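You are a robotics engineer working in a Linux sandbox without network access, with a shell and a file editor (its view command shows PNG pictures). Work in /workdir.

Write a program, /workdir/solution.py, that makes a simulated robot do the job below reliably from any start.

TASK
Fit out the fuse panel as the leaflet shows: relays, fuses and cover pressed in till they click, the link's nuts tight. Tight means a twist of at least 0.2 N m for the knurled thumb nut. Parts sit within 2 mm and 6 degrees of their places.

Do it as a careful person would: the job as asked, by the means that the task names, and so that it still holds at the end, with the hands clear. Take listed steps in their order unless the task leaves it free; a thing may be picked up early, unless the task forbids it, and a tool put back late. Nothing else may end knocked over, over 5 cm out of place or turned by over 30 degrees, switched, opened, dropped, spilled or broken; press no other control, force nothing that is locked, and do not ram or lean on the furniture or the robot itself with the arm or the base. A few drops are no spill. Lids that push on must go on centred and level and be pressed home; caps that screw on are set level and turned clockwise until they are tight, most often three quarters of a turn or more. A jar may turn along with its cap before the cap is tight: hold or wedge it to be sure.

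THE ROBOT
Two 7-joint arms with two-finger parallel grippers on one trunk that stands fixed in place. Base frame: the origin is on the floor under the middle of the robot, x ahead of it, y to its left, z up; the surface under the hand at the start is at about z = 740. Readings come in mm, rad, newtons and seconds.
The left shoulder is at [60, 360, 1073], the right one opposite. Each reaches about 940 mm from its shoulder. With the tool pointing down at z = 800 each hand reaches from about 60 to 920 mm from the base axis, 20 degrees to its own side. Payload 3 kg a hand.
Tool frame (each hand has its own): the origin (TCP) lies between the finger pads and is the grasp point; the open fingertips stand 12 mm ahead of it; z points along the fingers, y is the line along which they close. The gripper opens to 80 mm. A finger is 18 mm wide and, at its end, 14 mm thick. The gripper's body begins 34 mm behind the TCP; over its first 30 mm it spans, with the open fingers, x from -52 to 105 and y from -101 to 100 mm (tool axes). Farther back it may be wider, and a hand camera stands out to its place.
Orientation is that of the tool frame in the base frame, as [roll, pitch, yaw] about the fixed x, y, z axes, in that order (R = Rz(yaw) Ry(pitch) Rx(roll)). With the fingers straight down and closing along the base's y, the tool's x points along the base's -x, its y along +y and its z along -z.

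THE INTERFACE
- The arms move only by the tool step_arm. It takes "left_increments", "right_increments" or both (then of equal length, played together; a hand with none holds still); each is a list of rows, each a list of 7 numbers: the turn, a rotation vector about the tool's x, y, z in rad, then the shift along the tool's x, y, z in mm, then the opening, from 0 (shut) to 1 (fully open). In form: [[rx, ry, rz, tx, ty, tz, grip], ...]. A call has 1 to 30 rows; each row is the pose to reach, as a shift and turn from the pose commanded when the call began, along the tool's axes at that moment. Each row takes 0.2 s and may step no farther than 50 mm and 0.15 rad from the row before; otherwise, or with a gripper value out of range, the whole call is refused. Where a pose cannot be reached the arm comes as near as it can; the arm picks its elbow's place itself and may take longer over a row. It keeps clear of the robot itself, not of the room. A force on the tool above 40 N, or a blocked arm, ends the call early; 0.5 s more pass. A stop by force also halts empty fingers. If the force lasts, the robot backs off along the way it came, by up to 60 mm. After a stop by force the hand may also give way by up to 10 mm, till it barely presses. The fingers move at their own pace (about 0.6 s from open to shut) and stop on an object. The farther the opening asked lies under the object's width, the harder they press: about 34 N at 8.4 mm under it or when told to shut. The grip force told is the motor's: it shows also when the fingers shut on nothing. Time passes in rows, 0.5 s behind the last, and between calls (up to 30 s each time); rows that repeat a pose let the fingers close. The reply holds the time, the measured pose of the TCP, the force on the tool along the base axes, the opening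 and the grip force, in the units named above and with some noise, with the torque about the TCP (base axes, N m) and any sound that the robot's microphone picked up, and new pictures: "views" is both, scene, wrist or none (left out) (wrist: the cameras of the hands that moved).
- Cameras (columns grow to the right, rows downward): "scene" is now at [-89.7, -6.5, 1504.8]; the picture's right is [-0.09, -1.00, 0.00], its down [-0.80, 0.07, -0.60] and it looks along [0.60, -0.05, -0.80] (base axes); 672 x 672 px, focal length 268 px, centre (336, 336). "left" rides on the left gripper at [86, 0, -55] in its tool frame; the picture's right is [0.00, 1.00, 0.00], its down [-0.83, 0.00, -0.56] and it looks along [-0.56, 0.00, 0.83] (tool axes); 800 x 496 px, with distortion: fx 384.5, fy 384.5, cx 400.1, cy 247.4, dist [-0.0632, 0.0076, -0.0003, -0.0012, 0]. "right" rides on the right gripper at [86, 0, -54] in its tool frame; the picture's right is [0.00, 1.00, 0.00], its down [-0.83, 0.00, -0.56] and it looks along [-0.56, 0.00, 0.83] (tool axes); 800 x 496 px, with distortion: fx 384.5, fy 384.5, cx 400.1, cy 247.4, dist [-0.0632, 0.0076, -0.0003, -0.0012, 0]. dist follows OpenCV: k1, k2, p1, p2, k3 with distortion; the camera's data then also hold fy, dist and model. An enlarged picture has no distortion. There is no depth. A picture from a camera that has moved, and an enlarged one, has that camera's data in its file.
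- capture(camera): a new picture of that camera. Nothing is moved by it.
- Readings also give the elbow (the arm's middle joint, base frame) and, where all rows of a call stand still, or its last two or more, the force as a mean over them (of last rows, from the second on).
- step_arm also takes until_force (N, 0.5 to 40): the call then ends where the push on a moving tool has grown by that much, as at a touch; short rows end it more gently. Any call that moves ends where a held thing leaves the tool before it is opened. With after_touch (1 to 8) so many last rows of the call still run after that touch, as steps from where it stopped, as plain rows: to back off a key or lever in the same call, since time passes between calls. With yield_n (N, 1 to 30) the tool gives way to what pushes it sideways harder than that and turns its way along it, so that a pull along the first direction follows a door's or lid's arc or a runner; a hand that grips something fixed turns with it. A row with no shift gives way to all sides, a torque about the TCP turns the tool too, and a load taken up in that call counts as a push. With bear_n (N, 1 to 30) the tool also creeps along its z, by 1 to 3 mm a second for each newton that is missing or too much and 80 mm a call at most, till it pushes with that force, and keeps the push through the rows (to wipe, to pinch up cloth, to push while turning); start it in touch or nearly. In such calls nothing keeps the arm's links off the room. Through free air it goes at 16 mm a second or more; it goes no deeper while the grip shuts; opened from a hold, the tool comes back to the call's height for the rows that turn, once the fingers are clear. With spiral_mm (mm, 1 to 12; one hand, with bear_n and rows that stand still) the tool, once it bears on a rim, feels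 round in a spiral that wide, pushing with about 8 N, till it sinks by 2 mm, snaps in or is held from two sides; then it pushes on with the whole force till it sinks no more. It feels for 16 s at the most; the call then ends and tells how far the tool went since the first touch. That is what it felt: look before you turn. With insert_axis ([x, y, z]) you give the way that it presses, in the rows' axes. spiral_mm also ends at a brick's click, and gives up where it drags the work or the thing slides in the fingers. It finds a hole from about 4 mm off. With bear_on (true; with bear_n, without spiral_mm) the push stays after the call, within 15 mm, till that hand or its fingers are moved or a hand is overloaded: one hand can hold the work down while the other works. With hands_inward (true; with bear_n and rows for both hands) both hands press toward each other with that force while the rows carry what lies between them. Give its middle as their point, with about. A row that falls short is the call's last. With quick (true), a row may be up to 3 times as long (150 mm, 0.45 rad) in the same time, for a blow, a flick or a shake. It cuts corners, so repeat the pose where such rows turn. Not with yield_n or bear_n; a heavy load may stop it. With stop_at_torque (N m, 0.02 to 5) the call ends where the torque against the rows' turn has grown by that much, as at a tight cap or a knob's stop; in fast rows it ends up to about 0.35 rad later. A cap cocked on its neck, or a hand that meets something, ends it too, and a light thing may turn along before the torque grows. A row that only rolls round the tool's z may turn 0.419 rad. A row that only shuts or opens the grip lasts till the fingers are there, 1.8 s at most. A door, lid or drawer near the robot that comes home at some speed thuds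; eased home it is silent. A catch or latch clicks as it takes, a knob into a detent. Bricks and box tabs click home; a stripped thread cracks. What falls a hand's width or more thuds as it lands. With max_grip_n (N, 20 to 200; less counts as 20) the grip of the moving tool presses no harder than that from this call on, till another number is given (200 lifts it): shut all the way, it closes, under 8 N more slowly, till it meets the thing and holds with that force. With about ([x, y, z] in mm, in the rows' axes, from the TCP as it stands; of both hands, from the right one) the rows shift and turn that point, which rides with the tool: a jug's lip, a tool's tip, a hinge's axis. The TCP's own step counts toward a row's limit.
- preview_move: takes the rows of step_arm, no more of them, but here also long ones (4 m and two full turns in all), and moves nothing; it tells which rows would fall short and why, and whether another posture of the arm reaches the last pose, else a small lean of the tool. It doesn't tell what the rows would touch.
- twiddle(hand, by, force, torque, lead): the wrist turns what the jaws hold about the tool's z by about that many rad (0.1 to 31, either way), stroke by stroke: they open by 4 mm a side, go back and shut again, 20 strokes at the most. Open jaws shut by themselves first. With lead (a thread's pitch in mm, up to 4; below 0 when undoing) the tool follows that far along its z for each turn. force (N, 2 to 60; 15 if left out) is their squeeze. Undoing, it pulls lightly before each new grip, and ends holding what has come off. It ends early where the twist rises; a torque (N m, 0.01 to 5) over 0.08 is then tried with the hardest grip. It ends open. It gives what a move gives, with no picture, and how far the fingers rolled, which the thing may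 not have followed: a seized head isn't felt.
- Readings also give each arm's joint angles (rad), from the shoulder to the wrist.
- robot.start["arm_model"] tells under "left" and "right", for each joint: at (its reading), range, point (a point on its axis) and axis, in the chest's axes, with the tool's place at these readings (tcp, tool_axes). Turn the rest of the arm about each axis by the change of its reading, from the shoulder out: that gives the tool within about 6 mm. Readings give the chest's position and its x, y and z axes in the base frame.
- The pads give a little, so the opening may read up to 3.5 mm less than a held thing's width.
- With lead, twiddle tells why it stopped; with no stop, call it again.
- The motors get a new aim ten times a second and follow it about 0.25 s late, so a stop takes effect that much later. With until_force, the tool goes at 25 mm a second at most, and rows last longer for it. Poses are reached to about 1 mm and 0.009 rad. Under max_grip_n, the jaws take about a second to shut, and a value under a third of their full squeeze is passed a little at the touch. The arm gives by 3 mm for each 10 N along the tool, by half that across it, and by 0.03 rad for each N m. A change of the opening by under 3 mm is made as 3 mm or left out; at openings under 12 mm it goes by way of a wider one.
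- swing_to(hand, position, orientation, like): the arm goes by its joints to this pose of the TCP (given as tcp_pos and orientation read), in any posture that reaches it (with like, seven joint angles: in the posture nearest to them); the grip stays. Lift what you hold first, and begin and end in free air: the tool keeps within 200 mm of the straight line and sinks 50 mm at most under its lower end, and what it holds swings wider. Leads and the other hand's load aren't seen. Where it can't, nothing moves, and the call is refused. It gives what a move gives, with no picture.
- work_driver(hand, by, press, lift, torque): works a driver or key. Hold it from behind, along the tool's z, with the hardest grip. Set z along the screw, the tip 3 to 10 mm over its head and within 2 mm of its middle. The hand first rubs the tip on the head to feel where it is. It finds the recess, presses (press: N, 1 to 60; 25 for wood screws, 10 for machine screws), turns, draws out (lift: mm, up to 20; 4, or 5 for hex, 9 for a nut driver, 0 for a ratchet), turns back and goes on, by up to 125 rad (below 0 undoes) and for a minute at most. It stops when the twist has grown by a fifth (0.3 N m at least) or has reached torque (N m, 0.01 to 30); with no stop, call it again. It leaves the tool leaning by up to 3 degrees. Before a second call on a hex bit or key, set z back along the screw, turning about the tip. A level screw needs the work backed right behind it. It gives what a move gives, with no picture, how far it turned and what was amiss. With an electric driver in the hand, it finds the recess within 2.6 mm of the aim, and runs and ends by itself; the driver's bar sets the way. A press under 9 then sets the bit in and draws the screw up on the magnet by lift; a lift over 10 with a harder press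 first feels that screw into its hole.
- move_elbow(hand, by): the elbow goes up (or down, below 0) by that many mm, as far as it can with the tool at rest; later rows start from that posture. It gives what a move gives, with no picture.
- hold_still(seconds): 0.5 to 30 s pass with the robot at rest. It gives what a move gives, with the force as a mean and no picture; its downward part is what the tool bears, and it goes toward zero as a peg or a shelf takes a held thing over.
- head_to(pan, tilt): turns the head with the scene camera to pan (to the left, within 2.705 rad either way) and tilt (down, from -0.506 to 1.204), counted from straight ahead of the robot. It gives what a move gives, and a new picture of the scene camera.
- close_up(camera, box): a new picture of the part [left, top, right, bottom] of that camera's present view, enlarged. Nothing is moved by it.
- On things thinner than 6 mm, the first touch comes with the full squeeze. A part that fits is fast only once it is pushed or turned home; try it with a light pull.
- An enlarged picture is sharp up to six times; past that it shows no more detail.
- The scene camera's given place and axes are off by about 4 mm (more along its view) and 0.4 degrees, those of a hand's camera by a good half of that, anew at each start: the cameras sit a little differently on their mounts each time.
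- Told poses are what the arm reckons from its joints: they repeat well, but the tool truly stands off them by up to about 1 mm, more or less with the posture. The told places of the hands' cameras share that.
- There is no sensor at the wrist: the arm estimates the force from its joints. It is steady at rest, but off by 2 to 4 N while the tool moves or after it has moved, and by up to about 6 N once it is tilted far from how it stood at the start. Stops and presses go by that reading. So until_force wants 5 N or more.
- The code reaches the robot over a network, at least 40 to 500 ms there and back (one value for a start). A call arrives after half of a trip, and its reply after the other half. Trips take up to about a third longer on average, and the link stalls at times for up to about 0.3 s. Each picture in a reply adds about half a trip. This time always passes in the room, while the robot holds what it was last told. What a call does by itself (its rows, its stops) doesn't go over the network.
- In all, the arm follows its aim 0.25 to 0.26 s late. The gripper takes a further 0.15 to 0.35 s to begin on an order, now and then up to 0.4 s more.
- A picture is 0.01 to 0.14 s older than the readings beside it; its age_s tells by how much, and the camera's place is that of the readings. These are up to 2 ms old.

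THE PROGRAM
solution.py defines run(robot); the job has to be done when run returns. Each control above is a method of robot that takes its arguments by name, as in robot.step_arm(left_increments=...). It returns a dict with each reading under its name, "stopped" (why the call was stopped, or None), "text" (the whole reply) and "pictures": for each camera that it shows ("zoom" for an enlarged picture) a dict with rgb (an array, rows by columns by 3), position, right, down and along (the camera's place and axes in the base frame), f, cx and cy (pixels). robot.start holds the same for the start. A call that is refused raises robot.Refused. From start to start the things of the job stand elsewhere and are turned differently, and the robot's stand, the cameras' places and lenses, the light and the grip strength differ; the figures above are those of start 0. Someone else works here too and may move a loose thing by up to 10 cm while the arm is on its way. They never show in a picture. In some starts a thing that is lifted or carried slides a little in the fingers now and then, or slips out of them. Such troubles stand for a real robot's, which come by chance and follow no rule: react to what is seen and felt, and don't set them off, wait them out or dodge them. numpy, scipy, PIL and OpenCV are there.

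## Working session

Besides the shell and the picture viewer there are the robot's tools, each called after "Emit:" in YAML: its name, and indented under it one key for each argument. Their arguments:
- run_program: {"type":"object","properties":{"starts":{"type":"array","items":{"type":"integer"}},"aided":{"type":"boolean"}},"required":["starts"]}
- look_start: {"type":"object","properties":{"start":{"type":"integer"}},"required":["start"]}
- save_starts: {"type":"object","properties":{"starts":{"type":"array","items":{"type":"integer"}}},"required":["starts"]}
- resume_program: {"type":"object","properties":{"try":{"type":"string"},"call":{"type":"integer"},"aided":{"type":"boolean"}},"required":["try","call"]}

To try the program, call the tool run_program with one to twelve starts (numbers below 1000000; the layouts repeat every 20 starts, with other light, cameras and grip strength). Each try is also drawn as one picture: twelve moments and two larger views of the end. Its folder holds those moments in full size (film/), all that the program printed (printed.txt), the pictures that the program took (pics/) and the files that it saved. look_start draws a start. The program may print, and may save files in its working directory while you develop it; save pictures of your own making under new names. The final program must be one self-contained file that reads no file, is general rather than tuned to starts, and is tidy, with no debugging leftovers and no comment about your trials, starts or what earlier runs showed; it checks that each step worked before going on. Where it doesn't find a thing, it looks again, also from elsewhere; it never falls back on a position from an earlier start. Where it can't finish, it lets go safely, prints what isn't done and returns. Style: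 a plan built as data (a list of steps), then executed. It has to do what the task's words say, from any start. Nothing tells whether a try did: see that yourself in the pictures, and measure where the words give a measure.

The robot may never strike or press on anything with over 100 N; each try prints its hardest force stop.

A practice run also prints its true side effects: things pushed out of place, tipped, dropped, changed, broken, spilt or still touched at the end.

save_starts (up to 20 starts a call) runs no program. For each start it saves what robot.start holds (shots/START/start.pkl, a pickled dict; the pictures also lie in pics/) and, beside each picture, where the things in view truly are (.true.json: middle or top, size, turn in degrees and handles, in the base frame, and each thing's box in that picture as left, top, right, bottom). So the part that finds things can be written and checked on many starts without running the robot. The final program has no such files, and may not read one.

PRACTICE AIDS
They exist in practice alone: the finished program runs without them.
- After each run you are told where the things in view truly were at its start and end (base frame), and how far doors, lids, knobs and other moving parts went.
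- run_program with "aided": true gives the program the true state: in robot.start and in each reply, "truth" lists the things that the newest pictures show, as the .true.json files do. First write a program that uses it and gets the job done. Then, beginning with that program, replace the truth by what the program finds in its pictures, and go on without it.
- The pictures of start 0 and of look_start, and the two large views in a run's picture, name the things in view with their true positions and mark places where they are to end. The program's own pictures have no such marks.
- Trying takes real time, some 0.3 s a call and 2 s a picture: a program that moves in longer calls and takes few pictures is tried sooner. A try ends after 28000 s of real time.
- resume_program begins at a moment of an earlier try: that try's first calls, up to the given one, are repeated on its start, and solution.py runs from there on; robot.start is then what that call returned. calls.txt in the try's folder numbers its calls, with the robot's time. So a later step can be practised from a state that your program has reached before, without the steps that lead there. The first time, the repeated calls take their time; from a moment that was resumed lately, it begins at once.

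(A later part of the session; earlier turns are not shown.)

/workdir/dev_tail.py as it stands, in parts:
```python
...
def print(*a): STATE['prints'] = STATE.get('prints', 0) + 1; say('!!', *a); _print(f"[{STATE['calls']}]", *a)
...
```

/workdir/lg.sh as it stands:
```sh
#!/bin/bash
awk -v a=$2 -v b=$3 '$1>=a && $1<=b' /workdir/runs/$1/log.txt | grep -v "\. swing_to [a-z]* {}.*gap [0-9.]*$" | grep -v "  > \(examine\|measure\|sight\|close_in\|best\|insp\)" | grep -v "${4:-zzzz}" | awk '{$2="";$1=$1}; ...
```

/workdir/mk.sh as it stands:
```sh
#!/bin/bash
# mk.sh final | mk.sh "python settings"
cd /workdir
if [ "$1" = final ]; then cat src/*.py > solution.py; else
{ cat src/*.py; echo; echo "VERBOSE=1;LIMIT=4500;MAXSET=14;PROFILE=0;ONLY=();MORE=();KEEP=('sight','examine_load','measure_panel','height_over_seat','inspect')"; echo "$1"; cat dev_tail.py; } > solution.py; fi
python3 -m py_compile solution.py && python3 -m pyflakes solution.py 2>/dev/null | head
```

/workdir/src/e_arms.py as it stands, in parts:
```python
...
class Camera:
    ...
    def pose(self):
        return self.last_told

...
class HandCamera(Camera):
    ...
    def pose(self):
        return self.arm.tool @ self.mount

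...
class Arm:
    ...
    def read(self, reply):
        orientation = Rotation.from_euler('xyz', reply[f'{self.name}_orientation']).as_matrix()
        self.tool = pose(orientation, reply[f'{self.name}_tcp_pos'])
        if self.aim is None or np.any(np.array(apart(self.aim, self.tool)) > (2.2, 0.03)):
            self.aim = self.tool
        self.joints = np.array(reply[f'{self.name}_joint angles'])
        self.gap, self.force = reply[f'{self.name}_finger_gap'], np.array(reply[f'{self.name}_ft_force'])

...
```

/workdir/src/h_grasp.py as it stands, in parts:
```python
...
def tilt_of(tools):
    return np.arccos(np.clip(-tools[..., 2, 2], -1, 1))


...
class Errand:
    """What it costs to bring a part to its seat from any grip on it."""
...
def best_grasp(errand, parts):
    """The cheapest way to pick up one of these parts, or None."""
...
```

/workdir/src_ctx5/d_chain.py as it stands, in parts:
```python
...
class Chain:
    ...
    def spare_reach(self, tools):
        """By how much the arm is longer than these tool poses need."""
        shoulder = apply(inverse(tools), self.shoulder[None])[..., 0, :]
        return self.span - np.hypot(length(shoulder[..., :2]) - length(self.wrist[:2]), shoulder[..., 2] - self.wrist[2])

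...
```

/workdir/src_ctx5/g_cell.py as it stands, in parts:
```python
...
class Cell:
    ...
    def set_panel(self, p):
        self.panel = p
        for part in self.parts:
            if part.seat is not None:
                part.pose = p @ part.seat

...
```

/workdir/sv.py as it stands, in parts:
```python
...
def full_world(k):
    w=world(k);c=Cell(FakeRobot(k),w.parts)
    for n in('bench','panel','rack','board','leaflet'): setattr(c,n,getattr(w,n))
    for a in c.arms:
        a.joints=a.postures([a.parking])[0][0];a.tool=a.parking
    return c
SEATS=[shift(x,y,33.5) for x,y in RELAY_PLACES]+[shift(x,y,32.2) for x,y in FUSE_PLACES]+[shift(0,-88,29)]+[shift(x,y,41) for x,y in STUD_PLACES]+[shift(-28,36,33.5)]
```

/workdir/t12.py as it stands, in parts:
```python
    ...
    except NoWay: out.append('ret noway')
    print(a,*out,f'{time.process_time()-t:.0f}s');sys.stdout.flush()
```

```bash
cd /workdir && export OMP_NUM_THREADS=1 OPENBLAS_NUM_THREADS=1; cat > t13.py <<'EOF'
exec(open('sv.py').read())
# k:i[:gone,...] -> repeated searches
for a in sys.argv[1:]:
    f=a.split(':');k,i=int(f[0]),int(f[1]);c=full_world(k);part=c.parts[i]
    for j in (map(int,f[2].split(',')) if len(f)>2 else range(i)): c.parts[j].seat=SEATS[j]
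    c.set_panel(c.panel);t=time.process_time();e=Errand(c,part.kind,SEATS[i]);out=[]
    for _ in range(6):
        g=best_grasp(e,[part]);out.append(g and f"{g.arm.name[0]}{part.kind.handles.index(g.handle)} {g.cost:.1f} t{tilt_of(g.tool):.2f} r{g.arm.chain.spare_reach(g.tool):.0f}")
    print(a,part.pose[:3,3].round(),part.pose[:3,2].round(2),out,f'{time.process_time()-t:.0f}s');sys.stdout.flush()
EOF
python3 t13.py 15:2:1 15:0:1 15:0:1,2 & python3 t13.py 15:3 15:4 15:5 15:6 15:7 15:8; wait; cat t10.py; python3 t10.py 15:0
```

```text
15:2:1 [900. 123. 751.] [ 0.22 -0.98  0.  ] [None, None, None, None, None, None] 1s
15:0:1 [885.  82. 751.] [ 0.06 -1.    0.  ] [None, None, None, None, None, None] 1s
15:0:1,2 [885.  82. 751.] [ 0.06 -1.    0.  ] ['l2 9.4 t0.59 r8', 'l2 9.3 t0.65 r13', 'l2 10.4 t0.66 r13', 'l2 9.4 t0.55 r5', 'l2 9.3 t0.62 r10', 'l2 9.4 t0.56 r6'] 2s
15:3 [678.  62. 749.] [-0.85 -0.52 -0.01] ['r0 4.8 t0.04 r39', 'l0 4.9 t0.04 r101', 'r0 4.9 t0.04 r45', 'r0 4.8 t0.03 r38', 'r0 6.6 t0.06 r38', 'r0 4.9 t0.03 r43'] 8s
15:4 [654. 115. 749.] [-0.67 -0.74 -0.01] ['l0 7.9 t0.00 r155', 'r0 7.9 t0.01 r43', 'r0 8.0 t0.02 r42', 'l0 7.9 t0.01 r155', 'l0 7.9 t0.00 r155', 'r0 7.9 t0.02 r41'] 7s
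15:5 [769. 198. 768.] [-0.  0.  1.] ['l0 0.5 t0.19 r62', 'l0 0.5 t0.19 r62', 'l0 0.5 t0.18 r63', 'l0 0.5 t0.21 r61', 'l0 0.5 t0.21 r61', 'l0 0.5 t0.19 r80'] 2s
15:6 [674. 226. 749.] [-0.88  0.47  0.01] ['l0 7.1 t0.01 r169', 'l0 7.1 t0.01 r167', 'l0 7.1 t0.00 r167', 'l0 7.1 t0.01 r168', 'l0 7.1 t0.01 r166', 'l0 7.1 t0.01 r168'] 5s
15:7 [661. 154. 749.] [-0.41 -0.91 -0.01] ['l2 8.5 t0.02 r166', 'l2 8.1 t0.02 r166', 'l2 8.4 t0.01 r158', 'l2 7.8 t0.01 r162', 'l2 7.5 t0.01 r163', 'l2 7.6 t0.00 r161'] 5s
15:8 [734. 231. 749.] [ 0.66 -0.75 -0.01] ['l0 3.7 t0.02 r115', 'l0 3.8 t0.01 r116', 'l0 3.8 t0.01 r116', 'l0 3.8 t0.01 r119', 'l0 3.7 t0.03 r118', 'l0 3.7 t0.03 r118'] 5s
exec(open('sv.py').read())
ims=[]
for a in sys.argv[1:]:
    k,i=map(int,a.split(':'));d=survey(k);c=world(k);part=c.parts[i]
    ps=[p for p in d['left' if i<9 else 'right']+d['mid'] if p.shows(part.pose[:3,3],60)]
    ps=sorted(ps,key=lambda p:length(p.pose[:3,3]-part.pose[:3,3]))[:2]
    ims+=[label(x,a) for x in crops(ps,[(part.kind.shape,part.pose)],part.pose[:3,3],55,250)]
    print(a,apply(inverse(c.rack if i<9 else c.board),part.pose[:3,3]),'up',part.pose[2,:3],'xy',part.pose[:2,3])
sheet(ims,6,250)
15:0 [125.74 -66.71  12.4 ] up [-1. -0.  0.] xy [885.03  81.95]
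```

View /workdir/v/a.png

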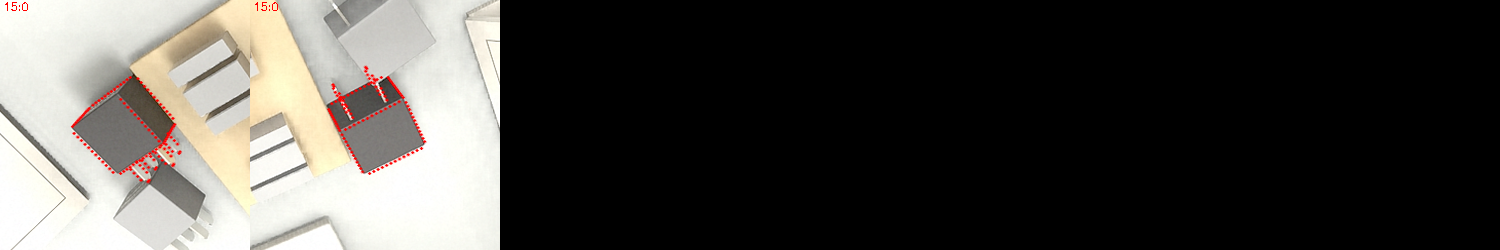

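```bash
cd /workdir && ./mk.sh "LIMIT=6000"
```

```text
(no output)
```

Emit:
run_program:
  starts: [1,2,4,5,6,10,11,15,16,19]
  aided: true

```text
start 1: the program ran to its end; ended at 1307 s after 528 calls; force stops 1, the hardest at 40 N; side effects: none; picture: runs/020_start1/film.png
truly, at the start (base frame, mm): copper battery link middle [567.0, -443.0, 752.0], turned 171.0 degrees; black plug-in relay middle [794.0, 53.0, 752.0], turned 100.0 degrees; blue plug-in relay middle [688.0, 110.0, 758.0], turned 4.0 degrees; grey plug-in relay middle [792.0, 116.0, 752.0], turned 26.0 degrees; green blade fuse middle [695.0, 154.0, 750.0], turned 105.0 degrees; yellow blade fuse middle [557.0, 196.0, 750.0], turned 163.0 degrees; red blade fuse middle [653.0, 225.0, 764.0], turned -86.0 degrees; yellow blade fuse middle [572.0, 144.0, 750.0], turned -163.0 degrees; orange blade fuse middle [586.0, 170.0, 764.0], turned -86.0 degrees; green blade fuse middle [605.0, 96.0, 750.0], turned -81.0 degrees; knurled thumb nut middle [543.0, -271.0, 751.0], turned 49.0 degrees; knurled thumb nut middle [664.0, -225.0, 755.0], turned -31.0 degrees; clear fuse cover middle [791.0, -389.0, 759.0], turned -78.0 degrees; fuse rack board middle [646.0, 174.0, 750.0], turned -86.0 degrees; link parts board middle [660.0, -345.0, 743.0], turned -90.0 degrees; fuse panel plate middle [680.0, -90.0, 755.0], turned -90.0 degrees
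truly, at the end (base frame, mm): copper battery link middle [677.0, -179.0, 767.0], turned 90.0 degrees; black plug-in relay middle [728.0, -7.0, 768.0], turned 89.0 degrees; blue plug-in relay middle [727.0, -55.0, 768.0], turned -91.0 degrees; grey plug-in relay middle [726.0, -103.0, 768.0], turned 89.0 degrees; green blade fuse middle [650.0, -114.0, 766.0], turned 89.0 degrees; yellow blade fuse middle [651.0, -66.0, 766.0], turned -91.0 degrees; red blade fuse middle [651.0, -42.0, 767.0], turned -91.0 degrees; yellow blade fuse middle [651.0, -18.0, 766.0], turned 89.0 degrees; orange blade fuse middle [650.0, -90.0, 766.0], turned -91.0 degrees; green blade fuse middle [652.0, 6.0, 766.0], turned 89.0 degrees; knurled thumb nut middle [707.0, -179.0, 775.0], turned 19.0 degrees; knurled thumb nut middle [647.0, -178.0, 775.0], turned -159.0 degrees; clear fuse cover middle [651.0, -54.0, 774.0], turned -91.0 degrees; link parts board middle [660.0, -345.0, 743.0], turned -90.0 degrees
[528] The panel is fitted out.
real2154 cpu137 334MB clock1307 calls528 pics174

start 2: the program ran to its end; ended at 1424 s after 630 calls; force stops 0; side effects: none; picture: runs/020_start2/film.png
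truly, at the start (base frame, mm): copper battery link middle [483.0, -285.0, 752.0], turned -116.0 degrees; black plug-in relay middle [692.0, 188.0, 752.0], turned 112.0 degrees; blue plug-in relay middle [622.0, 262.0, 753.0], turned -48.0 degrees; grey plug-in relay middle [692.0, 27.0, 752.0], turned 79.0 degrees; green blade fuse middle [571.0, 64.0, 750.0], turned -90.0 degrees; yellow blade fuse middle [449.0, 235.0, 750.0], turned 169.0 degrees; red blade fuse middle [570.0, 203.0, 764.0], turned -90.0 degrees; yellow blade fuse middle [560.0, 125.0, 750.0], turned 3.0 degrees; orange blade fuse middle [515.0, 235.0, 750.0], turned 94.0 degrees; green blade fuse middle [512.0, 77.0, 750.0], turned -97.0 degrees; knurled thumb nut middle [456.0, -400.0, 757.0], turned -110.0 degrees; knurled thumb nut middle [573.0, -401.0, 757.0], turned 62.0 degrees; clear fuse cover middle [638.0, -295.0, 761.0], turned 172.0 degrees; fuse rack board middle [560.0, 153.0, 750.0], turned -90.0 degrees; link parts board middle [564.0, -365.0, 743.0], turned -88.0 degrees; blue workshop t-shirt middle [728.0, 407.0, 784.0], its own corners (two of the hem, then the upper outer ends) [[822.0, 416.0, 744.0], [718.0, 388.0, 742.0], [809.0, 536.0, 752.0], [797.0, 348.0, 741.0]], the middle of its top edge [618.0, 440.0, 744.0], 12% lying open
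truly, at the end (base frame, mm): copper battery link middle [578.0, -179.0, 767.0], turned 90.0 degrees; black plug-in relay middle [627.0, -103.0, 768.0], turned 89.0 degrees; blue plug-in relay middle [627.0, -55.0, 768.0], turned 90.0 degrees; grey plug-in relay middle [627.0, -7.0, 768.0], turned 90.0 degrees; green blade fuse middle [551.0, 6.0, 766.0], turned -90.0 degrees; yellow blade fuse middle [551.0, -18.0, 766.0], turned 90.0 degrees; red blade fuse middle [551.0, -42.0, 767.0], turned -90.0 degrees; yellow blade fuse middle [551.0, -66.0, 766.0], turned -90.0 degrees; orange blade fuse middle [551.0, -90.0, 766.0], turned 90.0 degrees; green blade fuse middle [551.0, -114.0, 766.0], turned 90.0 degrees; knurled thumb nut middle [548.0, -178.0, 775.0], turned 109.0 degrees; knurled thumb nut middle [608.0, -179.0, 775.0], turned -47.0 degrees; clear fuse cover middle [551.0, -54.0, 774.0], turned -90.0 degrees; link parts board middle [564.0, -364.0, 743.0], turned -88.0 degrees
[630] The panel is fitted out.
real2429 cpu192 329MB clock1424 calls630 pics207

start 4: the program ran to its end; ended at 1355 s after 997 calls; force stops 2, the hardest at 40 N; side effects: none; picture: runs/020_start4/film.png
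truly, at the start (base frame, mm): copper battery link middle [477.0, -398.0, 752.0], turned -14.0 degrees; black plug-in relay middle [578.0, 6.0, 755.0], turned 85.0 degrees; blue plug-in relay middle [610.0, 204.0, 755.0], turned -107.0 degrees; grey plug-in relay middle [705.0, 115.0, 752.0], turned -161.0 degrees; green blade fuse middle [520.0, 31.0, 750.0], turned -138.0 degrees; yellow blade fuse middle [397.0, 187.0, 750.0], turned 174.0 degrees; red blade fuse middle [520.0, 153.0, 764.0], turned -90.0 degrees; yellow blade fuse middle [411.0, 35.0, 750.0], turned 174.0 degrees; orange blade fuse middle [450.0, 103.0, 764.0], turned -90.0 degrees; green blade fuse middle [453.0, 16.0, 750.0], turned -90.0 degrees; knurled thumb nut middle [421.0, -456.0, 757.0], turned 76.0 degrees; knurled thumb nut middle [393.0, -246.0, 751.0], turned 170.0 degrees; clear fuse cover middle [608.0, -441.0, 760.0], turned 20.0 degrees; fuse rack board middle [510.0, 103.0, 750.0], turned -90.0 degrees; blue workshop t-shirt middle [678.0, 357.0, 784.0], its own corners (two of the hem, then the upper outer ends) [[772.0, 366.0, 744.0], [668.0, 338.0, 742.0], [759.0, 486.0, 752.0], [747.0, 298.0, 741.0]], the middle of its top edge [568.0, 390.0, 744.0], 12% lying open; link parts board middle [494.0, -405.0, 743.0], turned -95.0 degrees
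truly, at the end (base frame, mm): copper battery link middle [529.0, -228.0, 767.0], turned -90.0 degrees; black plug-in relay middle [578.0, -56.0, 768.0], turned -90.0 degrees; blue plug-in relay middle [578.0, -104.0, 768.0], turned 90.0 degrees; grey plug-in relay middle [577.0, -152.0, 768.0], turned -90.0 degrees; green blade fuse middle [502.0, -44.0, 766.0], turned 90.0 degrees; yellow blade fuse middle [502.0, -68.0, 766.0], turned 90.0 degrees; red blade fuse middle [502.0, -92.0, 767.0], turned -90.0 degrees; yellow blade fuse middle [502.0, -116.0, 766.0], turned -90.0 degrees; orange blade fuse middle [502.0, -140.0, 767.0], turned -90.0 degrees; green blade fuse middle [502.0, -164.0, 766.0], turned 90.0 degrees; knurled thumb nut middle [421.0, -456.0, 757.0], turned 76.0 degrees; knurled thumb nut middle [393.0, -246.0, 751.0], turned 170.0 degrees; clear fuse cover middle [608.0, -441.0, 760.0], turned 20.0 degrees; blue workshop t-shirt middle [678.0, 357.0, 784.0], its own corners (two of the hem, then the upper outer ends) [[772.0, 366.0, 744.0], [668.0, 338.0, 742.0], [758.0, 486.0, 752.0], [747.0, 298.0, 741.0]], the middle of its top edge [568.0, 390.0, 744.0], 12% lying open
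[437] black thumb nut at (30, -88) on the panel: the right arm was stopped: stopped (right hand): the arm was blocked; the commanded pose is now the measured one
[477] black thumb nut at (30, -88) on the panel: the right arm finds no place to look from
[517] black thumb nut at (30, -88) on the panel: the right arm finds no place to look from
[557] black thumb nut at (30, -88) on the panel: the right arm finds no place to look from
[597] black thumb nut at (30, -88) on the panel: the right arm finds no place to look from
[637] black thumb nut at (-30, -88) on the panel: the right arm finds no place to look from
[677] black thumb nut at (-30, -88) on the panel: the right arm finds no place to look from
[717] black thumb nut at (-30, -88) on the panel: the right arm finds no place to look from
[757] black thumb nut at (-30, -88) on the panel: the right arm finds no place to look from
[797] black thumb nut at (-30, -88) on the panel: the right arm finds no place to look from
[837] black thumb nut at (30, -88) on the panel: the right arm finds no place to look from
[877] black thumb nut at (30, -88) on the panel: the right arm finds no place to look from
[917] black thumb nut at (30, -88) on the panel: the right arm finds no place to look from
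[957] black thumb nut at (30, -88) on the panel: the right arm finds no place to look from
[997] black thumb nut at (30, -88) on the panel: the right arm finds no place to look from
LIMIT
real1937 cpu168 330MB clock1355 calls999 pics139

start 5: the program ran to its end; ended at 1189 s after 539 calls; force stops 2, the hardest at 40 N; side effects: none; picture: runs/020_start5/film.png
truly, at the start (base frame, mm): copper battery link middle [591.0, -307.0, 752.0], turned -9.0 degrees; black plug-in relay middle [856.0, 109.0, 752.0], turned 72.0 degrees; blue plug-in relay middle [631.0, 260.0, 752.0], turned 75.0 degrees; grey plug-in relay middle [884.0, 179.0, 752.0], turned 70.0 degrees; green blade fuse middle [721.0, 64.0, 746.0], turned -90.0 degrees; yellow blade fuse middle [607.0, 207.0, 750.0], turned 166.0 degrees; red blade fuse middle [720.0, 203.0, 764.0], turned -90.0 degrees; yellow blade fuse middle [697.0, 124.0, 750.0], turned -165.0 degrees; orange blade fuse middle [650.0, 153.0, 764.0], turned -90.0 degrees; green blade fuse middle [763.0, 57.0, 748.0], turned -90.0 degrees; knurled thumb nut middle [645.0, -371.0, 757.0], turned 82.0 degrees; knurled thumb nut middle [590.0, -425.0, 757.0], turned -77.0 degrees; clear fuse cover middle [814.0, -404.0, 760.0], turned 15.0 degrees; fuse rack board middle [710.0, 153.0, 750.0], turned -90.0 degrees; link parts board middle [690.0, -363.0, 743.0], turned -81.0 degrees; fuse panel plate middle [730.0, -90.0, 755.0], turned -90.0 degrees
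truly, at the end (base frame, mm): copper battery link middle [728.0, -179.0, 767.0], turned -91.0 degrees; black plug-in relay middle [778.0, -7.0, 768.0], turned -91.0 degrees; blue plug-in relay middle [777.0, -55.0, 768.0], turned 89.0 degrees; grey plug-in relay middle [777.0, -103.0, 768.0], turned 89.0 degrees; green blade fuse middle [702.0, 6.0, 766.0], turned -91.0 degrees; yellow blade fuse middle [702.0, -18.0, 767.0], turned 89.0 degrees; red blade fuse middle [702.0, -42.0, 767.0], turned -91.0 degrees; yellow blade fuse middle [701.0, -66.0, 766.0], turned 89.0 degrees; orange blade fuse middle [701.0, -90.0, 766.0], turned 89.0 degrees; green blade fuse middle [701.0, -114.0, 766.0], turned 89.0 degrees; knurled thumb nut middle [758.0, -179.0, 775.0], turned 150.0 degrees; knurled thumb nut middle [698.0, -178.0, 775.0], turned 51.0 degrees; clear fuse cover middle [702.0, -54.0, 774.0], turned -91.0 degrees
[539] The panel is fitted out.
real2192 cpu129 329MB clock1189 calls539 pics173

start 6: the program ran to its end; ended at 1371 s after 657 calls; force stops 1, the hardest at 40 N; side effects: none; picture: runs/020_start6/film.png
truly, at the start (base frame, mm): copper battery link middle [524.0, -471.0, 752.0], turned 163.0 degrees; black plug-in relay middle [688.0, -57.0, 766.0], turned -90.0 degrees; blue plug-in relay middle [490.0, -56.0, 755.0], turned -1.0 degrees; grey plug-in relay middle [777.0, 6.0, 752.0], turned 66.0 degrees; green blade fuse middle [534.0, 104.0, 747.0], turned 90.0 degrees; yellow blade fuse middle [513.0, 49.0, 750.0], turned 84.0 degrees; red blade fuse middle [620.0, 53.0, 764.0], turned -90.0 degrees; yellow blade fuse middle [620.0, -47.0, 764.0], turned -90.0 degrees; orange blade fuse middle [508.0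, 14.0, 750.0], turned 160.0 degrees; green blade fuse middle [641.0, -88.0, 746.0], turned -88.0 degrees; knurled thumb nut middle [580.0, -373.0, 756.0], turned 174.0 degrees; knurled thumb nut middle [462.0, -581.0, 751.0], turned 84.0 degrees; clear fuse cover middle [728.0, -538.0, 760.0], turned -172.0 degrees; link parts board middle [610.0, -495.0, 743.0], turned -90.0 degrees; fuse rack board middle [610.0, 3.0, 750.0], turned -90.0 degrees; fuse panel plate middle [630.0, -240.0, 755.0], turned -90.0 degrees
truly, at the end (base frame, mm): copper battery link middle [624.0, -330.0, 767.0], turned 88.0 degrees; black plug-in relay middle [674.0, -255.0, 768.0], turned -92.0 degrees; blue plug-in relay middle [676.0, -207.0, 768.0], turned -92.0 degrees; grey plug-in relay middle [677.0, -159.0, 768.0], turned 88.0 degrees; green blade fuse middle [602.0, -145.0, 766.0], turned -92.0 degrees; yellow blade fuse middle [600.0, -216.0, 766.0], turned 88.0 degrees; red blade fuse middle [600.0, -193.0, 766.0], turned -92.0 degrees; yellow blade fuse middle [601.0, -169.0, 767.0], turned -92.0 degrees; orange blade fuse middle [599.0, -240.0, 766.0], turned 88.0 degrees; green blade fuse middle [599.0, -264.0, 766.0], turned 88.0 degrees; knurled thumb nut middle [654.0, -330.0, 775.0], turned -17.0 degrees; knurled thumb nut middle [594.0, -328.0, 775.0], turned -53.0 degrees; clear fuse cover middle [600.0, -205.0, 774.0], turned -92.0 degrees; link parts board middle [610.0, -495.0, 743.0], turned -90.0 degrees; fuse panel plate middle [627.0, -241.0, 755.0], turned -92.0 degrees
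[555] black thumb nut at (-30, -88) on the panel: the black thumb nut has moved
[561] black thumb nut at (-30, -88) on the panel: the black thumb nut or its surroundings have been moved
[657] The panel is fitted out.
real2394 cpu162 329MB clock1371 calls657 pics203

start 10: the program ran to its end; ended at 1255 s after 566 calls; force stops 2, the hardest at 40 N; side effects: none; picture: runs/020_start10/film.png
truly, at the start (base frame, mm): copper battery link middle [632.0, -427.0, 752.0], turned -47.0 degrees; black plug-in relay middle [841.0, -65.0, 752.0], turned -173.0 degrees; blue plug-in relay middle [785.0, 157.0, 755.0], turned -79.0 degrees; grey plug-in relay middle [830.0, 67.0, 756.0], turned -3.0 degrees; green blade fuse middle [595.0, 64.0, 749.0], turned 180.0 degrees; yellow blade fuse middle [598.0, 138.0, 750.0], turned 144.0 degrees; red blade fuse middle [720.0, 103.0, 764.0], turned -90.0 degrees; yellow blade fuse middle [690.0, -34.0, 750.0], turned -102.0 degrees; orange blade fuse middle [648.0, 126.0, 750.0], turned 134.0 degrees; green blade fuse middle [686.0, 19.0, 750.0], turned 0.0 degrees; knurled thumb nut middle [602.0, -490.0, 751.0], turned 167.0 degrees; knurled thumb nut middle [711.0, -526.0, 757.0], turned 34.0 degrees; clear fuse cover middle [803.0, -504.0, 761.0], turned 71.0 degrees; fuse rack board middle [710.0, 53.0, 750.0], turned -90.0 degrees; fuse panel plate middle [730.0, -190.0, 755.0], turned -90.0 degrees; link parts board middle [726.0, -467.0, 743.0], turned -82.0 degrees
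truly, at the end (base frame, mm): copper battery link middle [730.0, -271.0, 767.0], turned -90.0 degrees; black plug-in relay middle [775.0, -98.0, 769.0], turned -89.0 degrees; blue plug-in relay middle [776.0, -146.0, 768.0], turned -89.0 degrees; grey plug-in relay middle [777.0, -194.0, 768.0], turned 91.0 degrees; green blade fuse middle [699.0, -87.0, 766.0], turned 91.0 degrees; yellow blade fuse middle [700.0, -111.0, 767.0], turned 91.0 degrees; red blade fuse middle [700.0, -135.0, 767.0], turned -89.0 degrees; yellow blade fuse middle [700.0, -159.0, 767.0], turned 91.0 degrees; orange blade fuse middle [701.0, -183.0, 767.0], turned 91.0 degrees; green blade fuse middle [701.0, -207.0, 766.0], turned -89.0 degrees; knurled thumb nut middle [760.0, -270.0, 775.0], turned 25.0 degrees; knurled thumb nut middle [700.0, -271.0, 775.0], turned 177.0 degrees; clear fuse cover middle [700.0, -147.0, 774.0], turned -89.0 degrees
[566] The panel is fitted out.
real2204 cpu125 331MB clock1255 calls566 pics177

start 11: the program ran to its end; ended at 1393 s after 578 calls; force stops 1, the hardest at 40 N; side effects: none; picture: runs/020_start11/film.png
truly, at the start (base frame, mm): copper battery link middle [503.0, -300.0, 752.0], turned 137.0 degrees; black plug-in relay middle [731.0, 84.0, 756.0], turned 8.0 degrees; blue plug-in relay middle [688.0, 213.0, 766.0], turned -90.0 degrees; grey plug-in relay middle [726.0, 148.0, 757.0], turned 39.0 degrees; green blade fuse middle [659.0, 138.0, 750.0], turned 89.0 degrees; yellow blade fuse middle [509.0, 228.0, 750.0], turned 125.0 degrees; red blade fuse middle [620.0, 203.0, 764.0], turned -90.0 degrees; yellow blade fuse middle [592.0, 128.0, 750.0], turned -176.0 degrees; orange blade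 fuse middle [530.0, 176.0, 750.0], turned 15.0 degrees; green blade fuse middle [518.0, 113.0, 750.0], turned 75.0 degrees; knurled thumb nut middle [576.0, -282.0, 757.0], turned 149.0 degrees; knurled thumb nut middle [543.0, -444.0, 757.0], turned 176.0 degrees; clear fuse cover middle [674.0, -333.0, 761.0], turned 85.0 degrees; fuse panel leaflet middle [870.0, -183.0, 873.0], turned -91.0 degrees; fuse rack board middle [610.0, 153.0, 750.0], turned -90.0 degrees; link parts board middle [619.0, -369.0, 743.0], turned -88.0 degrees
truly, at the end (base frame, mm): copper battery link middle [627.0, -178.0, 767.0], turned -91.0 degrees; black plug-in relay middle [677.0, -6.0, 768.0], turned -91.0 degrees; blue plug-in relay middle [676.0, -54.0, 769.0], turned -91.0 degrees; grey plug-in relay middle [676.0, -102.0, 768.0], turned -91.0 degrees; green blade fuse middle [600.0, -113.0, 766.0], turned 89.0 degrees; yellow blade fuse middle [600.0, -65.0, 766.0], turned -91.0 degrees; red blade fuse middle [601.0, -41.0, 766.0], turned -91.0 degrees; yellow blade fuse middle [601.0, -17.0, 766.0], turned -91.0 degrees; orange blade fuse middle [600.0, -89.0, 767.0], turned 89.0 degrees; green blade fuse middle [601.0, 7.0, 767.0], turned -91.0 degrees; knurled thumb nut middle [657.0, -178.0, 775.0], turned 101.0 degrees; knurled thumb nut middle [597.0, -177.0, 775.0], turned -133.0 degrees; clear fuse cover middle [601.0, -53.0, 774.0], turned -91.0 degrees; link parts board middle [619.0, -369.0, 743.0], turned -88.0 degrees
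[71] black relay at (48, 84) on the panel: the black relay slipped out of the right hand
[310] yellow fuse at (-28, 24) on the panel: the yellow fuse slipped out of the right hand
[578] The panel is fitted out.
real2238 cpu145 334MB clock1393 calls578 pics190

start 15: the program ran to its end; ended at 1532 s after 683 calls; force stops 0; side effects: none; picture: runs/020_start15/film.png
truly, at the start (base frame, mm): copper battery link middle [675.0, -419.0, 752.0], turned 57.0 degrees; black plug-in relay middle [885.0, 87.0, 752.0], turned 3.0 degrees; blue plug-in relay middle [874.0, 244.0, 756.0], turned 112.0 degrees; grey plug-in relay middle [899.0, 128.0, 752.0], turned 12.0 degrees; green blade fuse middle [731.0, 235.0, 750.0], turned 72.0 degrees; yellow blade fuse middle [681.0, 223.0, 750.0], turned 63.0 degrees; red blade fuse middle [769.0, 198.0, 764.0], turned -90.0 degrees; yellow blade fuse middle [659.0, 120.0, 750.0], turned 148.0 degrees; orange blade fuse middle [664.0, 160.0, 750.0], turned 118.0 degrees; green blade fuse middle [684.0, 66.0, 750.0], turned -86.0 degrees; knurled thumb nut middle [796.0, -486.0, 751.0], turned -101.0 degrees; knurled thumb nut middle [715.0, -283.0, 757.0], turned -87.0 degrees; clear fuse cover middle [832.0, -337.0, 761.0], turned -76.0 degrees; link parts board middle [762.0, -346.0, 743.0], turned -98.0 degrees; fuse panel plate middle [780.0, -90.0, 755.0], turned -90.0 degrees
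truly, at the end (base frame, mm): copper battery link middle [779.0, -175.0, 767.0], turned -91.0 degrees; black plug-in relay middle [828.0, -3.0, 769.0], turned -90.0 degrees; blue plug-in relay middle [827.0, -51.0, 768.0], turned 90.0 degrees; grey plug-in relay middle [827.0, -99.0, 768.0], turned -90.0 degrees; green blade fuse middle [752.0, 9.0, 766.0], turned 90.0 degrees; yellow blade fuse middle [752.0, -15.0, 766.0], turned -90.0 degrees; red blade fuse middle [751.0, -39.0, 767.0], turned -90.0 degrees; yellow blade fuse middle [752.0, -63.0, 766.0], turned 90.0 degrees; orange blade fuse middle [751.0, -87.0, 766.0], turned 90.0 degrees; green blade fuse middle [751.0, -111.0, 766.0], turned -90.0 degrees; knurled thumb nut middle [749.0, -175.0, 775.0], turned 154.0 degrees; knurled thumb nut middle [809.0, -175.0, 775.0], turned 42.0 degrees; clear fuse cover middle [752.0, -51.0, 774.0], turned -90.0 degrees
[683] The panel is fitted out.
real2550 cpu145 336MB clock1532 calls683 pics203

start 16: the program ran to its end; ended at 1355 s after 581 calls; force stops 2, the hardest at 40 N; side effects: none; picture: runs/020_start16/film.png
truly, at the start (base frame, mm): copper battery link middle [564.0, -261.0, 752.0], turned 53.0 degrees; black plug-in relay middle [700.0, 84.0, 752.0], turned 12.0 degrees; blue plug-in relay middle [686.0, 223.0, 755.0], turned 157.0 degrees; grey plug-in relay middle [638.0, 153.0, 766.0], turned -90.0 degrees; green blade fuse middle [591.0, 236.0, 750.0], turned 84.0 degrees; yellow blade fuse middle [494.0, 232.0, 750.0], turned 77.0 degrees; red blade fuse middle [570.0, 203.0, 764.0], turned -90.0 degrees; yellow blade fuse middle [611.0, 126.0, 750.0], turned 104.0 degrees; orange blade fuse middle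 [433.0, 163.0, 745.0], turned -180.0 degrees; green blade fuse middle [565.0, 61.0, 748.0], turned -90.0 degrees; knurled thumb nut middle [480.0, -340.0, 757.0], turned 174.0 degrees; knurled thumb nut middle [498.0, -482.0, 751.0], turned 99.0 degrees; clear fuse cover middle [659.0, -394.0, 761.0], turned -7.0 degrees; link parts board middle [555.0, -348.0, 743.0], turned -93.0 degrees; fuse rack board middle [560.0, 153.0, 750.0], turned -90.0 degrees; fuse panel plate middle [580.0, -90.0, 755.0], turned -90.0 degrees
truly, at the end (base frame, mm): copper battery link middle [579.0, -179.0, 767.0], turned -90.0 degrees; black plug-in relay middle [627.0, -7.0, 768.0], turned -90.0 degrees; blue plug-in relay middle [626.0, -55.0, 768.0], turned 90.0 degrees; grey plug-in relay middle [626.0, -103.0, 768.0], turned -90.0 degrees; green blade fuse middle [551.0, 5.0, 766.0], turned 90.0 degrees; yellow blade fuse middle [551.0, -19.0, 766.0], turned -90.0 degrees; red blade fuse middle [551.0, -43.0, 766.0], turned -90.0 degrees; yellow blade fuse middle [550.0, -67.0, 767.0], turned 90.0 degrees; orange blade fuse middle [551.0, -91.0, 766.0], turned 90.0 degrees; green blade fuse middle [551.0, -115.0, 766.0], turned -90.0 degrees; knurled thumb nut middle [609.0, -179.0, 775.0], turned -109.0 degrees; knurled thumb nut middle [549.0, -179.0, 775.0], turned 88.0 degrees; clear fuse cover middle [551.0, -55.0, 774.0], turned -90.0 degrees; link parts board middle [555.0, -348.0, 743.0], turned -93.0 degrees
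[581] The panel is fitted out.
real2298 cpu134 328MB clock1355 calls581 pics179

start 19: the program ran to its end; ended at 2539 s after 1076 calls; force stops 2, the hardest at 40 N; side effects: none; picture: runs/020_start19/film.png
truly, at the start (base frame, mm): copper battery link middle [704.0, -391.0, 752.0], turned -101.0 degrees; black plug-in relay middle [835.0, -58.0, 752.0], turned 91.0 degrees; blue plug-in relay middle [779.0, 152.0, 755.0], turned -85.0 degrees; grey plug-in relay middle [833.0, 51.0, 755.0], turned -38.0 degrees; green blade fuse middle [598.0, -30.0, 750.0], turned -125.0 degrees; yellow blade fuse middle [658.0, 133.0, 750.0], turned 95.0 degrees; red blade fuse middle [720.0, 103.0, 764.0], turned -90.0 degrees; yellow blade fuse middle [728.0, -30.0, 750.0], turned -112.0 degrees; orange blade fuse middle [650.0, 53.0, 764.0], turned -90.0 degrees; green blade fuse middle [842.0, 143.0, 744.0], turned -163.0 degrees; knurled thumb nut middle [615.0, -501.0, 757.0], turned -57.0 degrees; knurled thumb nut middle [745.0, -519.0, 757.0], turned 163.0 degrees; clear fuse cover middle [848.0, -355.0, 755.0], turned -89.0 degrees; fuse panel plate middle [730.0, -190.0, 755.0], turned -90.0 degrees; link parts board middle [697.0, -443.0, 743.0], turned -95.0 degrees; fuse rack board middle [710.0, 53.0, 750.0], turned -90.0 degrees
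truly, at the end (base frame, mm): black plug-in relay middle [778.0, -107.0, 768.0], turned -90.0 degrees; blue plug-in relay middle [777.0, -155.0, 768.0], turned 90.0 degrees; grey plug-in relay middle [777.0, -203.0, 768.0], turned 90.0 degrees; green blade fuse middle [702.0, -94.0, 766.0], turned 90.0 degrees; yellow blade fuse middle [701.0, -166.0, 767.0], turned 90.0 degrees; red blade fuse middle [701.0, -142.0, 767.0], turned -90.0 degrees; yellow blade fuse middle [701.0, -118.0, 766.0], turned -90.0 degrees; orange blade fuse middle [701.0, -190.0, 767.0], turned -90.0 degrees; green blade fuse middle [701.0, -214.0, 767.0], turned 90.0 degrees; knurled thumb nut middle [759.0, -279.0, 775.0], turned 113.0 degrees; knurled thumb nut middle [699.0, -278.0, 775.0], turned -101.0 degrees; clear fuse cover middle [701.0, -110.0, 776.0], turned -90.0 degrees; link parts board middle [697.0, -443.0, 743.0], turned -95.0 degrees; fuse panel plate middle [729.0, -191.0, 755.0], turned -90.0 degrees; fuse panel leaflet middle [992.0, -174.0, 873.0], turned -92.0 degrees
[489] clear cover at (-28, 36) on the panel: the clear cover no longer lies as it did
[525] clear cover at (-28, 36) on the panel: the clear cover does not go in
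[589] clear cover at (-28, 36) on the panel: the part does not go home
[602] clear cover at (-28, 36) on the panel: the clear cover has moved
[607] clear cover at (-28, 36) on the panel: the clear cover or its surroundings have been moved
[618] clear cover at (-28, 36) on the panel: the clear cover no longer lies as it did
[666] clear cover at (-28, 36) on the panel: the clear cover or its surroundings have been moved
[727] clear cover at (-28, 36) on the panel: the part is not to be found
[783] clear cover at (-28, 36) on the panel: the part is not to be found
[839] clear cover at (-28, 36) on the panel: the part is not to be found
[896] clear cover at (-28, 36) on the panel: the part is not to be found
[952] clear cover at (-28, 36) on the panel: the part is not to be found
[1001] clear cover at (-28, 36) on the panel: the clear cover or its surroundings have been moved
[1012] clear cover at (-28, 36) on the panel: the clear cover no longer lies as it did
[1076] clear cover at (-28, 36) on the panel: the part is not to be found
LIMIT
real4132 cpu367 335MB clock2539 calls1077 pics419
```

```bash
cd /workdir; python3 ev.py 020 | cut -c1-700; ./lg.sh 020_start2 0 200 | grep "work_on\|terr\|pick_up\|look_for" | head -40
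```

```text
020_start1 |blaR@43 p H |bluR@81 p H |greR@120 p H |greF@161 p H |yelF@199 p H |redF@238 p STOP263 |oraF@267 p |greF@294 p H |yelF@332 DRAG LOOK p H |redB@390 p h0.4/.80 |blaT@420 p h5.1/.57 RET h-1.0/.71 |blaT@459 p H h-1.0/.64 |cleC@502 p |cleC@527 !528
020_start2 |blaR@44 LOOK p H h-0.2/.37 RET h0.2/.49 RET |bluR@139 p PUT p |greR@185 LOOK p H h-0.0/.70 RET h0.1/.59 RET |greF@278 p H |yelF@316 p H |redF@354 p |yelF@380 p H |oraF@420 p H |greF@459 p PUT p H |redB@516 p h0.2/.79 |blaT@544 p h-0.8/.70 |blaT@574 p h-0.6/.67 |cleC@604 p |cleC@629 !630
020_start4 |blaR@43 p H ref |greR@85 p H |bluR@127 p PUT p H |greF@187 p H |yelF@229 p H |redF@267 p STOP293 |yelF@297 p H |oraF@337 p STOP361 |greF@365 p H |redB@407 p h-0.1/.76 |blaT@435 p STOP437 !437 p STOP438 STOP441 STOP442 STOP446 STOP448 STOP450 STOP452 !477 p !517 p !557 p !597 |blaT@597 p !637 p !677 p !717 p !757 p !797 |blaT@797 p !837 p !877 p !917 p !957 p !997 |blaT@997 p
020_start5 |blaR@44 p H |bluR@90 p H |greR@132 p H |yelF@173 p H STOP211 |redF@215 p STOP240 |greF@244 DRAG LOOK DRAG LOOK p H |oraF@318 p SLIP347 |greF@347 p H |yelF@389 p H |redB@429 p h0.1/.80 |blaT@456 p h-0.6/.75 |blaT@484 p h-0.7/.69 |cleC@513 p |cleC@538 !539
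020_start6 |blaR@43 p H h-0.3/.46 RET h-0.0/.46 RET |bluR@112 p H |greR@153 p h0.1/.66 RET h0.0/.59 RET |greF@210 p H |yelF@250 p STOP275 SLIP279 |redF@279 p |yelF@314 p H |oraF@353 p H |greF@392 p PUT LOOK p H |redB@456 p h0.3/.77 |blaT@483 p H PUT p h-1.0/.70 |blaT@546 p !555 p !561 LOOK p H PUT p h-0.8/.67 |cleC@628 p |cleC@656 !657
020_start10 |bluR@43 p H ref |blaR@86 p H ref ref |greR@137 DRAG LOOK p PUT p H |greF@218 p H |yelF@258 p H |redF@299 p STOP323 |yelF@327 p H |oraF@367 p H STOP404 |greF@408 p H ref |redB@450 p h0.0/.79 |blaT@477 p h-0.9/.73 |blaT@505 p h-1.3/.65 |cleC@539 p |cleC@565 !566
020_start11 |blaR@44 p H SLIP70 !71 LOOK p H ref |bluR@119 p |greR@150 p H |yelF@189 p H |redF@227 p |greF@254 p H |yelF@294 p H SLIP309 !310 LOOK p H |oraF@356 p H STOP393 |greF@397 DRAG LOOK p H |redB@454 p h0.1/.79 |blaT@483 p h4.7/.73 RET h-0.9/.71 |blaT@523 p h-0.9/.68 |cleC@552 p |cleC@577 !578
020_start15 |bluR@43 p H ref ref |blaR@95 DRAG |greR@100 DRAG LOOK p PUT p H ref |blaR@177 p PUT p H ref ref h4.7/.68 RET |greF@252 p H |redF@293 p |yelF@321 p PUT p H ref ref |greF@381 p PUT p H ref |yelF@440 p PUT p H |oraF@496 p H |redB@538 p h0.6/.78 |blaT@566 p h-0.6/.72 |blaT@594 p H PUT p h-0.5/.62 |cleC@657 p |cleC@682 !683
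020_start16 |blaR@44 p H |bluR@86 p H |greR@129 p |greF@158 p H h3.9/.70 RET |yelF@212 p H |redF@251 p STOP277 |oraF@281 p H |yelF@321 DRAG LOOK p H STOP394 |greF@398 DRAG LOOK p H |redB@455 p h-0.0/.79 |blaT@483 p h-0.6/.69 |blaT@511 p H h-0.8/.66 |cleC@554 p |cleC@580 !581
020_start19 |blaR@43 p H ref h1.8/.74 RET |bluR@97 p |greR@127 p ref |greF@164 p H |yelF@205 p H |redF@243 p STOP268 |yelF@272 p H STOP309 |oraF@313 p |greF@340 p H |redB@381 p h-0.2/.79 |blaT@411 p h-0.4/.65 |blaT@439 p h-0.5/.66 |cleC@467 p PUT p !489 LOOK p !525 h4.5/.41 RET h0.8/.50 RET h7.4/.44 RET h4.7/.41 !589 LOOK p !602 p !607 |cleC@607 LOOK p !618 LOOK LOOK p !666 LOOK LOOK !727 LOOK !783 LOOK !839 |cleC@839 LOOK !896 LOOK !952 LOOK p !1001 LOOK p !1012 LOOK LOOK !1076
44  > work_on black relay at (48, 84) on the panel
44  > look_for grey relay
66  > pick_up
72  = [696.8 25.3 750.4] sup0.47/164 terr[-0.6 -161.6 -1.6]
76  = sup0.50/88 d[0.5 0.9 0. ] a0.024 terr[-0.1 -160.8 -1.6]
81  = h0 in tool[-12.1 -0.1 8. ] up[-1.0, 0.01, 0.01] gap27.4 lag0.5 sup0.69/80 terr[-0.2 -161.4 53.9]
85  = h0 in tool[-11.5 -0.1 7.7] up[-1.0, 0.01, 0.02] gap27.4 lag2.0 sup0.63/74 terr[-249.5 -244.1 106.5]
87  = sup0.47/51 d[0.6 -1. 0.4] a0.017 terr[-249.2 -245.4 106.7]
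95  = h1 in tool[0.2 -0. 13.9] up[-0.02, 0.0, -1.0] gap23.2 lag0.8 sup0.60/61 terr[-249.5 -245.5 106.2]
97  = h1 in tool[0.1 -0. 13.9] up[-0.03, 0.0, -1.0] gap23.2 lag0.8 sup0.49/62 terr[-64.2 -196.9 53.4]
100  = h1 in tool[0.1 -0. 13.8] up[-0.02, -0.0, -1.0] gap23.2 lag0.5 sup0.47/63 terr[-64.9 -193. 36.3]
139  > work_on blue relay at (48, 36) on the panel
139  > pick_up
144  = [617.8 257.4 753. ] sup0.89/166 terr[-0.2 -1.1 -1.3]
147  = sup0.91/58 d[0.2 0.9 0.3] a0.004 terr[0. -0.1 -1. ]
152  = h0 in tool[10.6 -0.1 8.8] up[0.76, -0.0, -0.64] gap27.2 lag1.1 sup0.63/48 terr[-0.1 -0.7 -0.9]
158  > pick_up
163  = [398.5 -50.5 762.8] sup0.90/142 terr[-0.4 0.5 -1.7]
166  = sup0.87/64 d[-0.2 0.2 0.2] a0.004 terr[-0.6 0.7 -1.4]
171  = h1 in tool[5.5 0.1 17.7] up[0.02, -0.01, -1.0] gap23.0 lag0.5 sup0.86/60 terr[-0.3 0.4 -1. ]
173  = h1 in tool[5.6 0.1 17.6] up[0.02, -0.01, -1.0] gap23.0 lag1.0 sup0.87/61 terr[-0.2 0.4 -2. ]
176  = h1 in tool[5.7 0.1 17.6] up[0.02, -0.01, -1.0] gap23.0 lag0.6 sup0.84/61 terr[-0.5 0.6 -1.2]
185  > work_on grey relay at (48, -12) on the panel
185  > look_for grey relay
```

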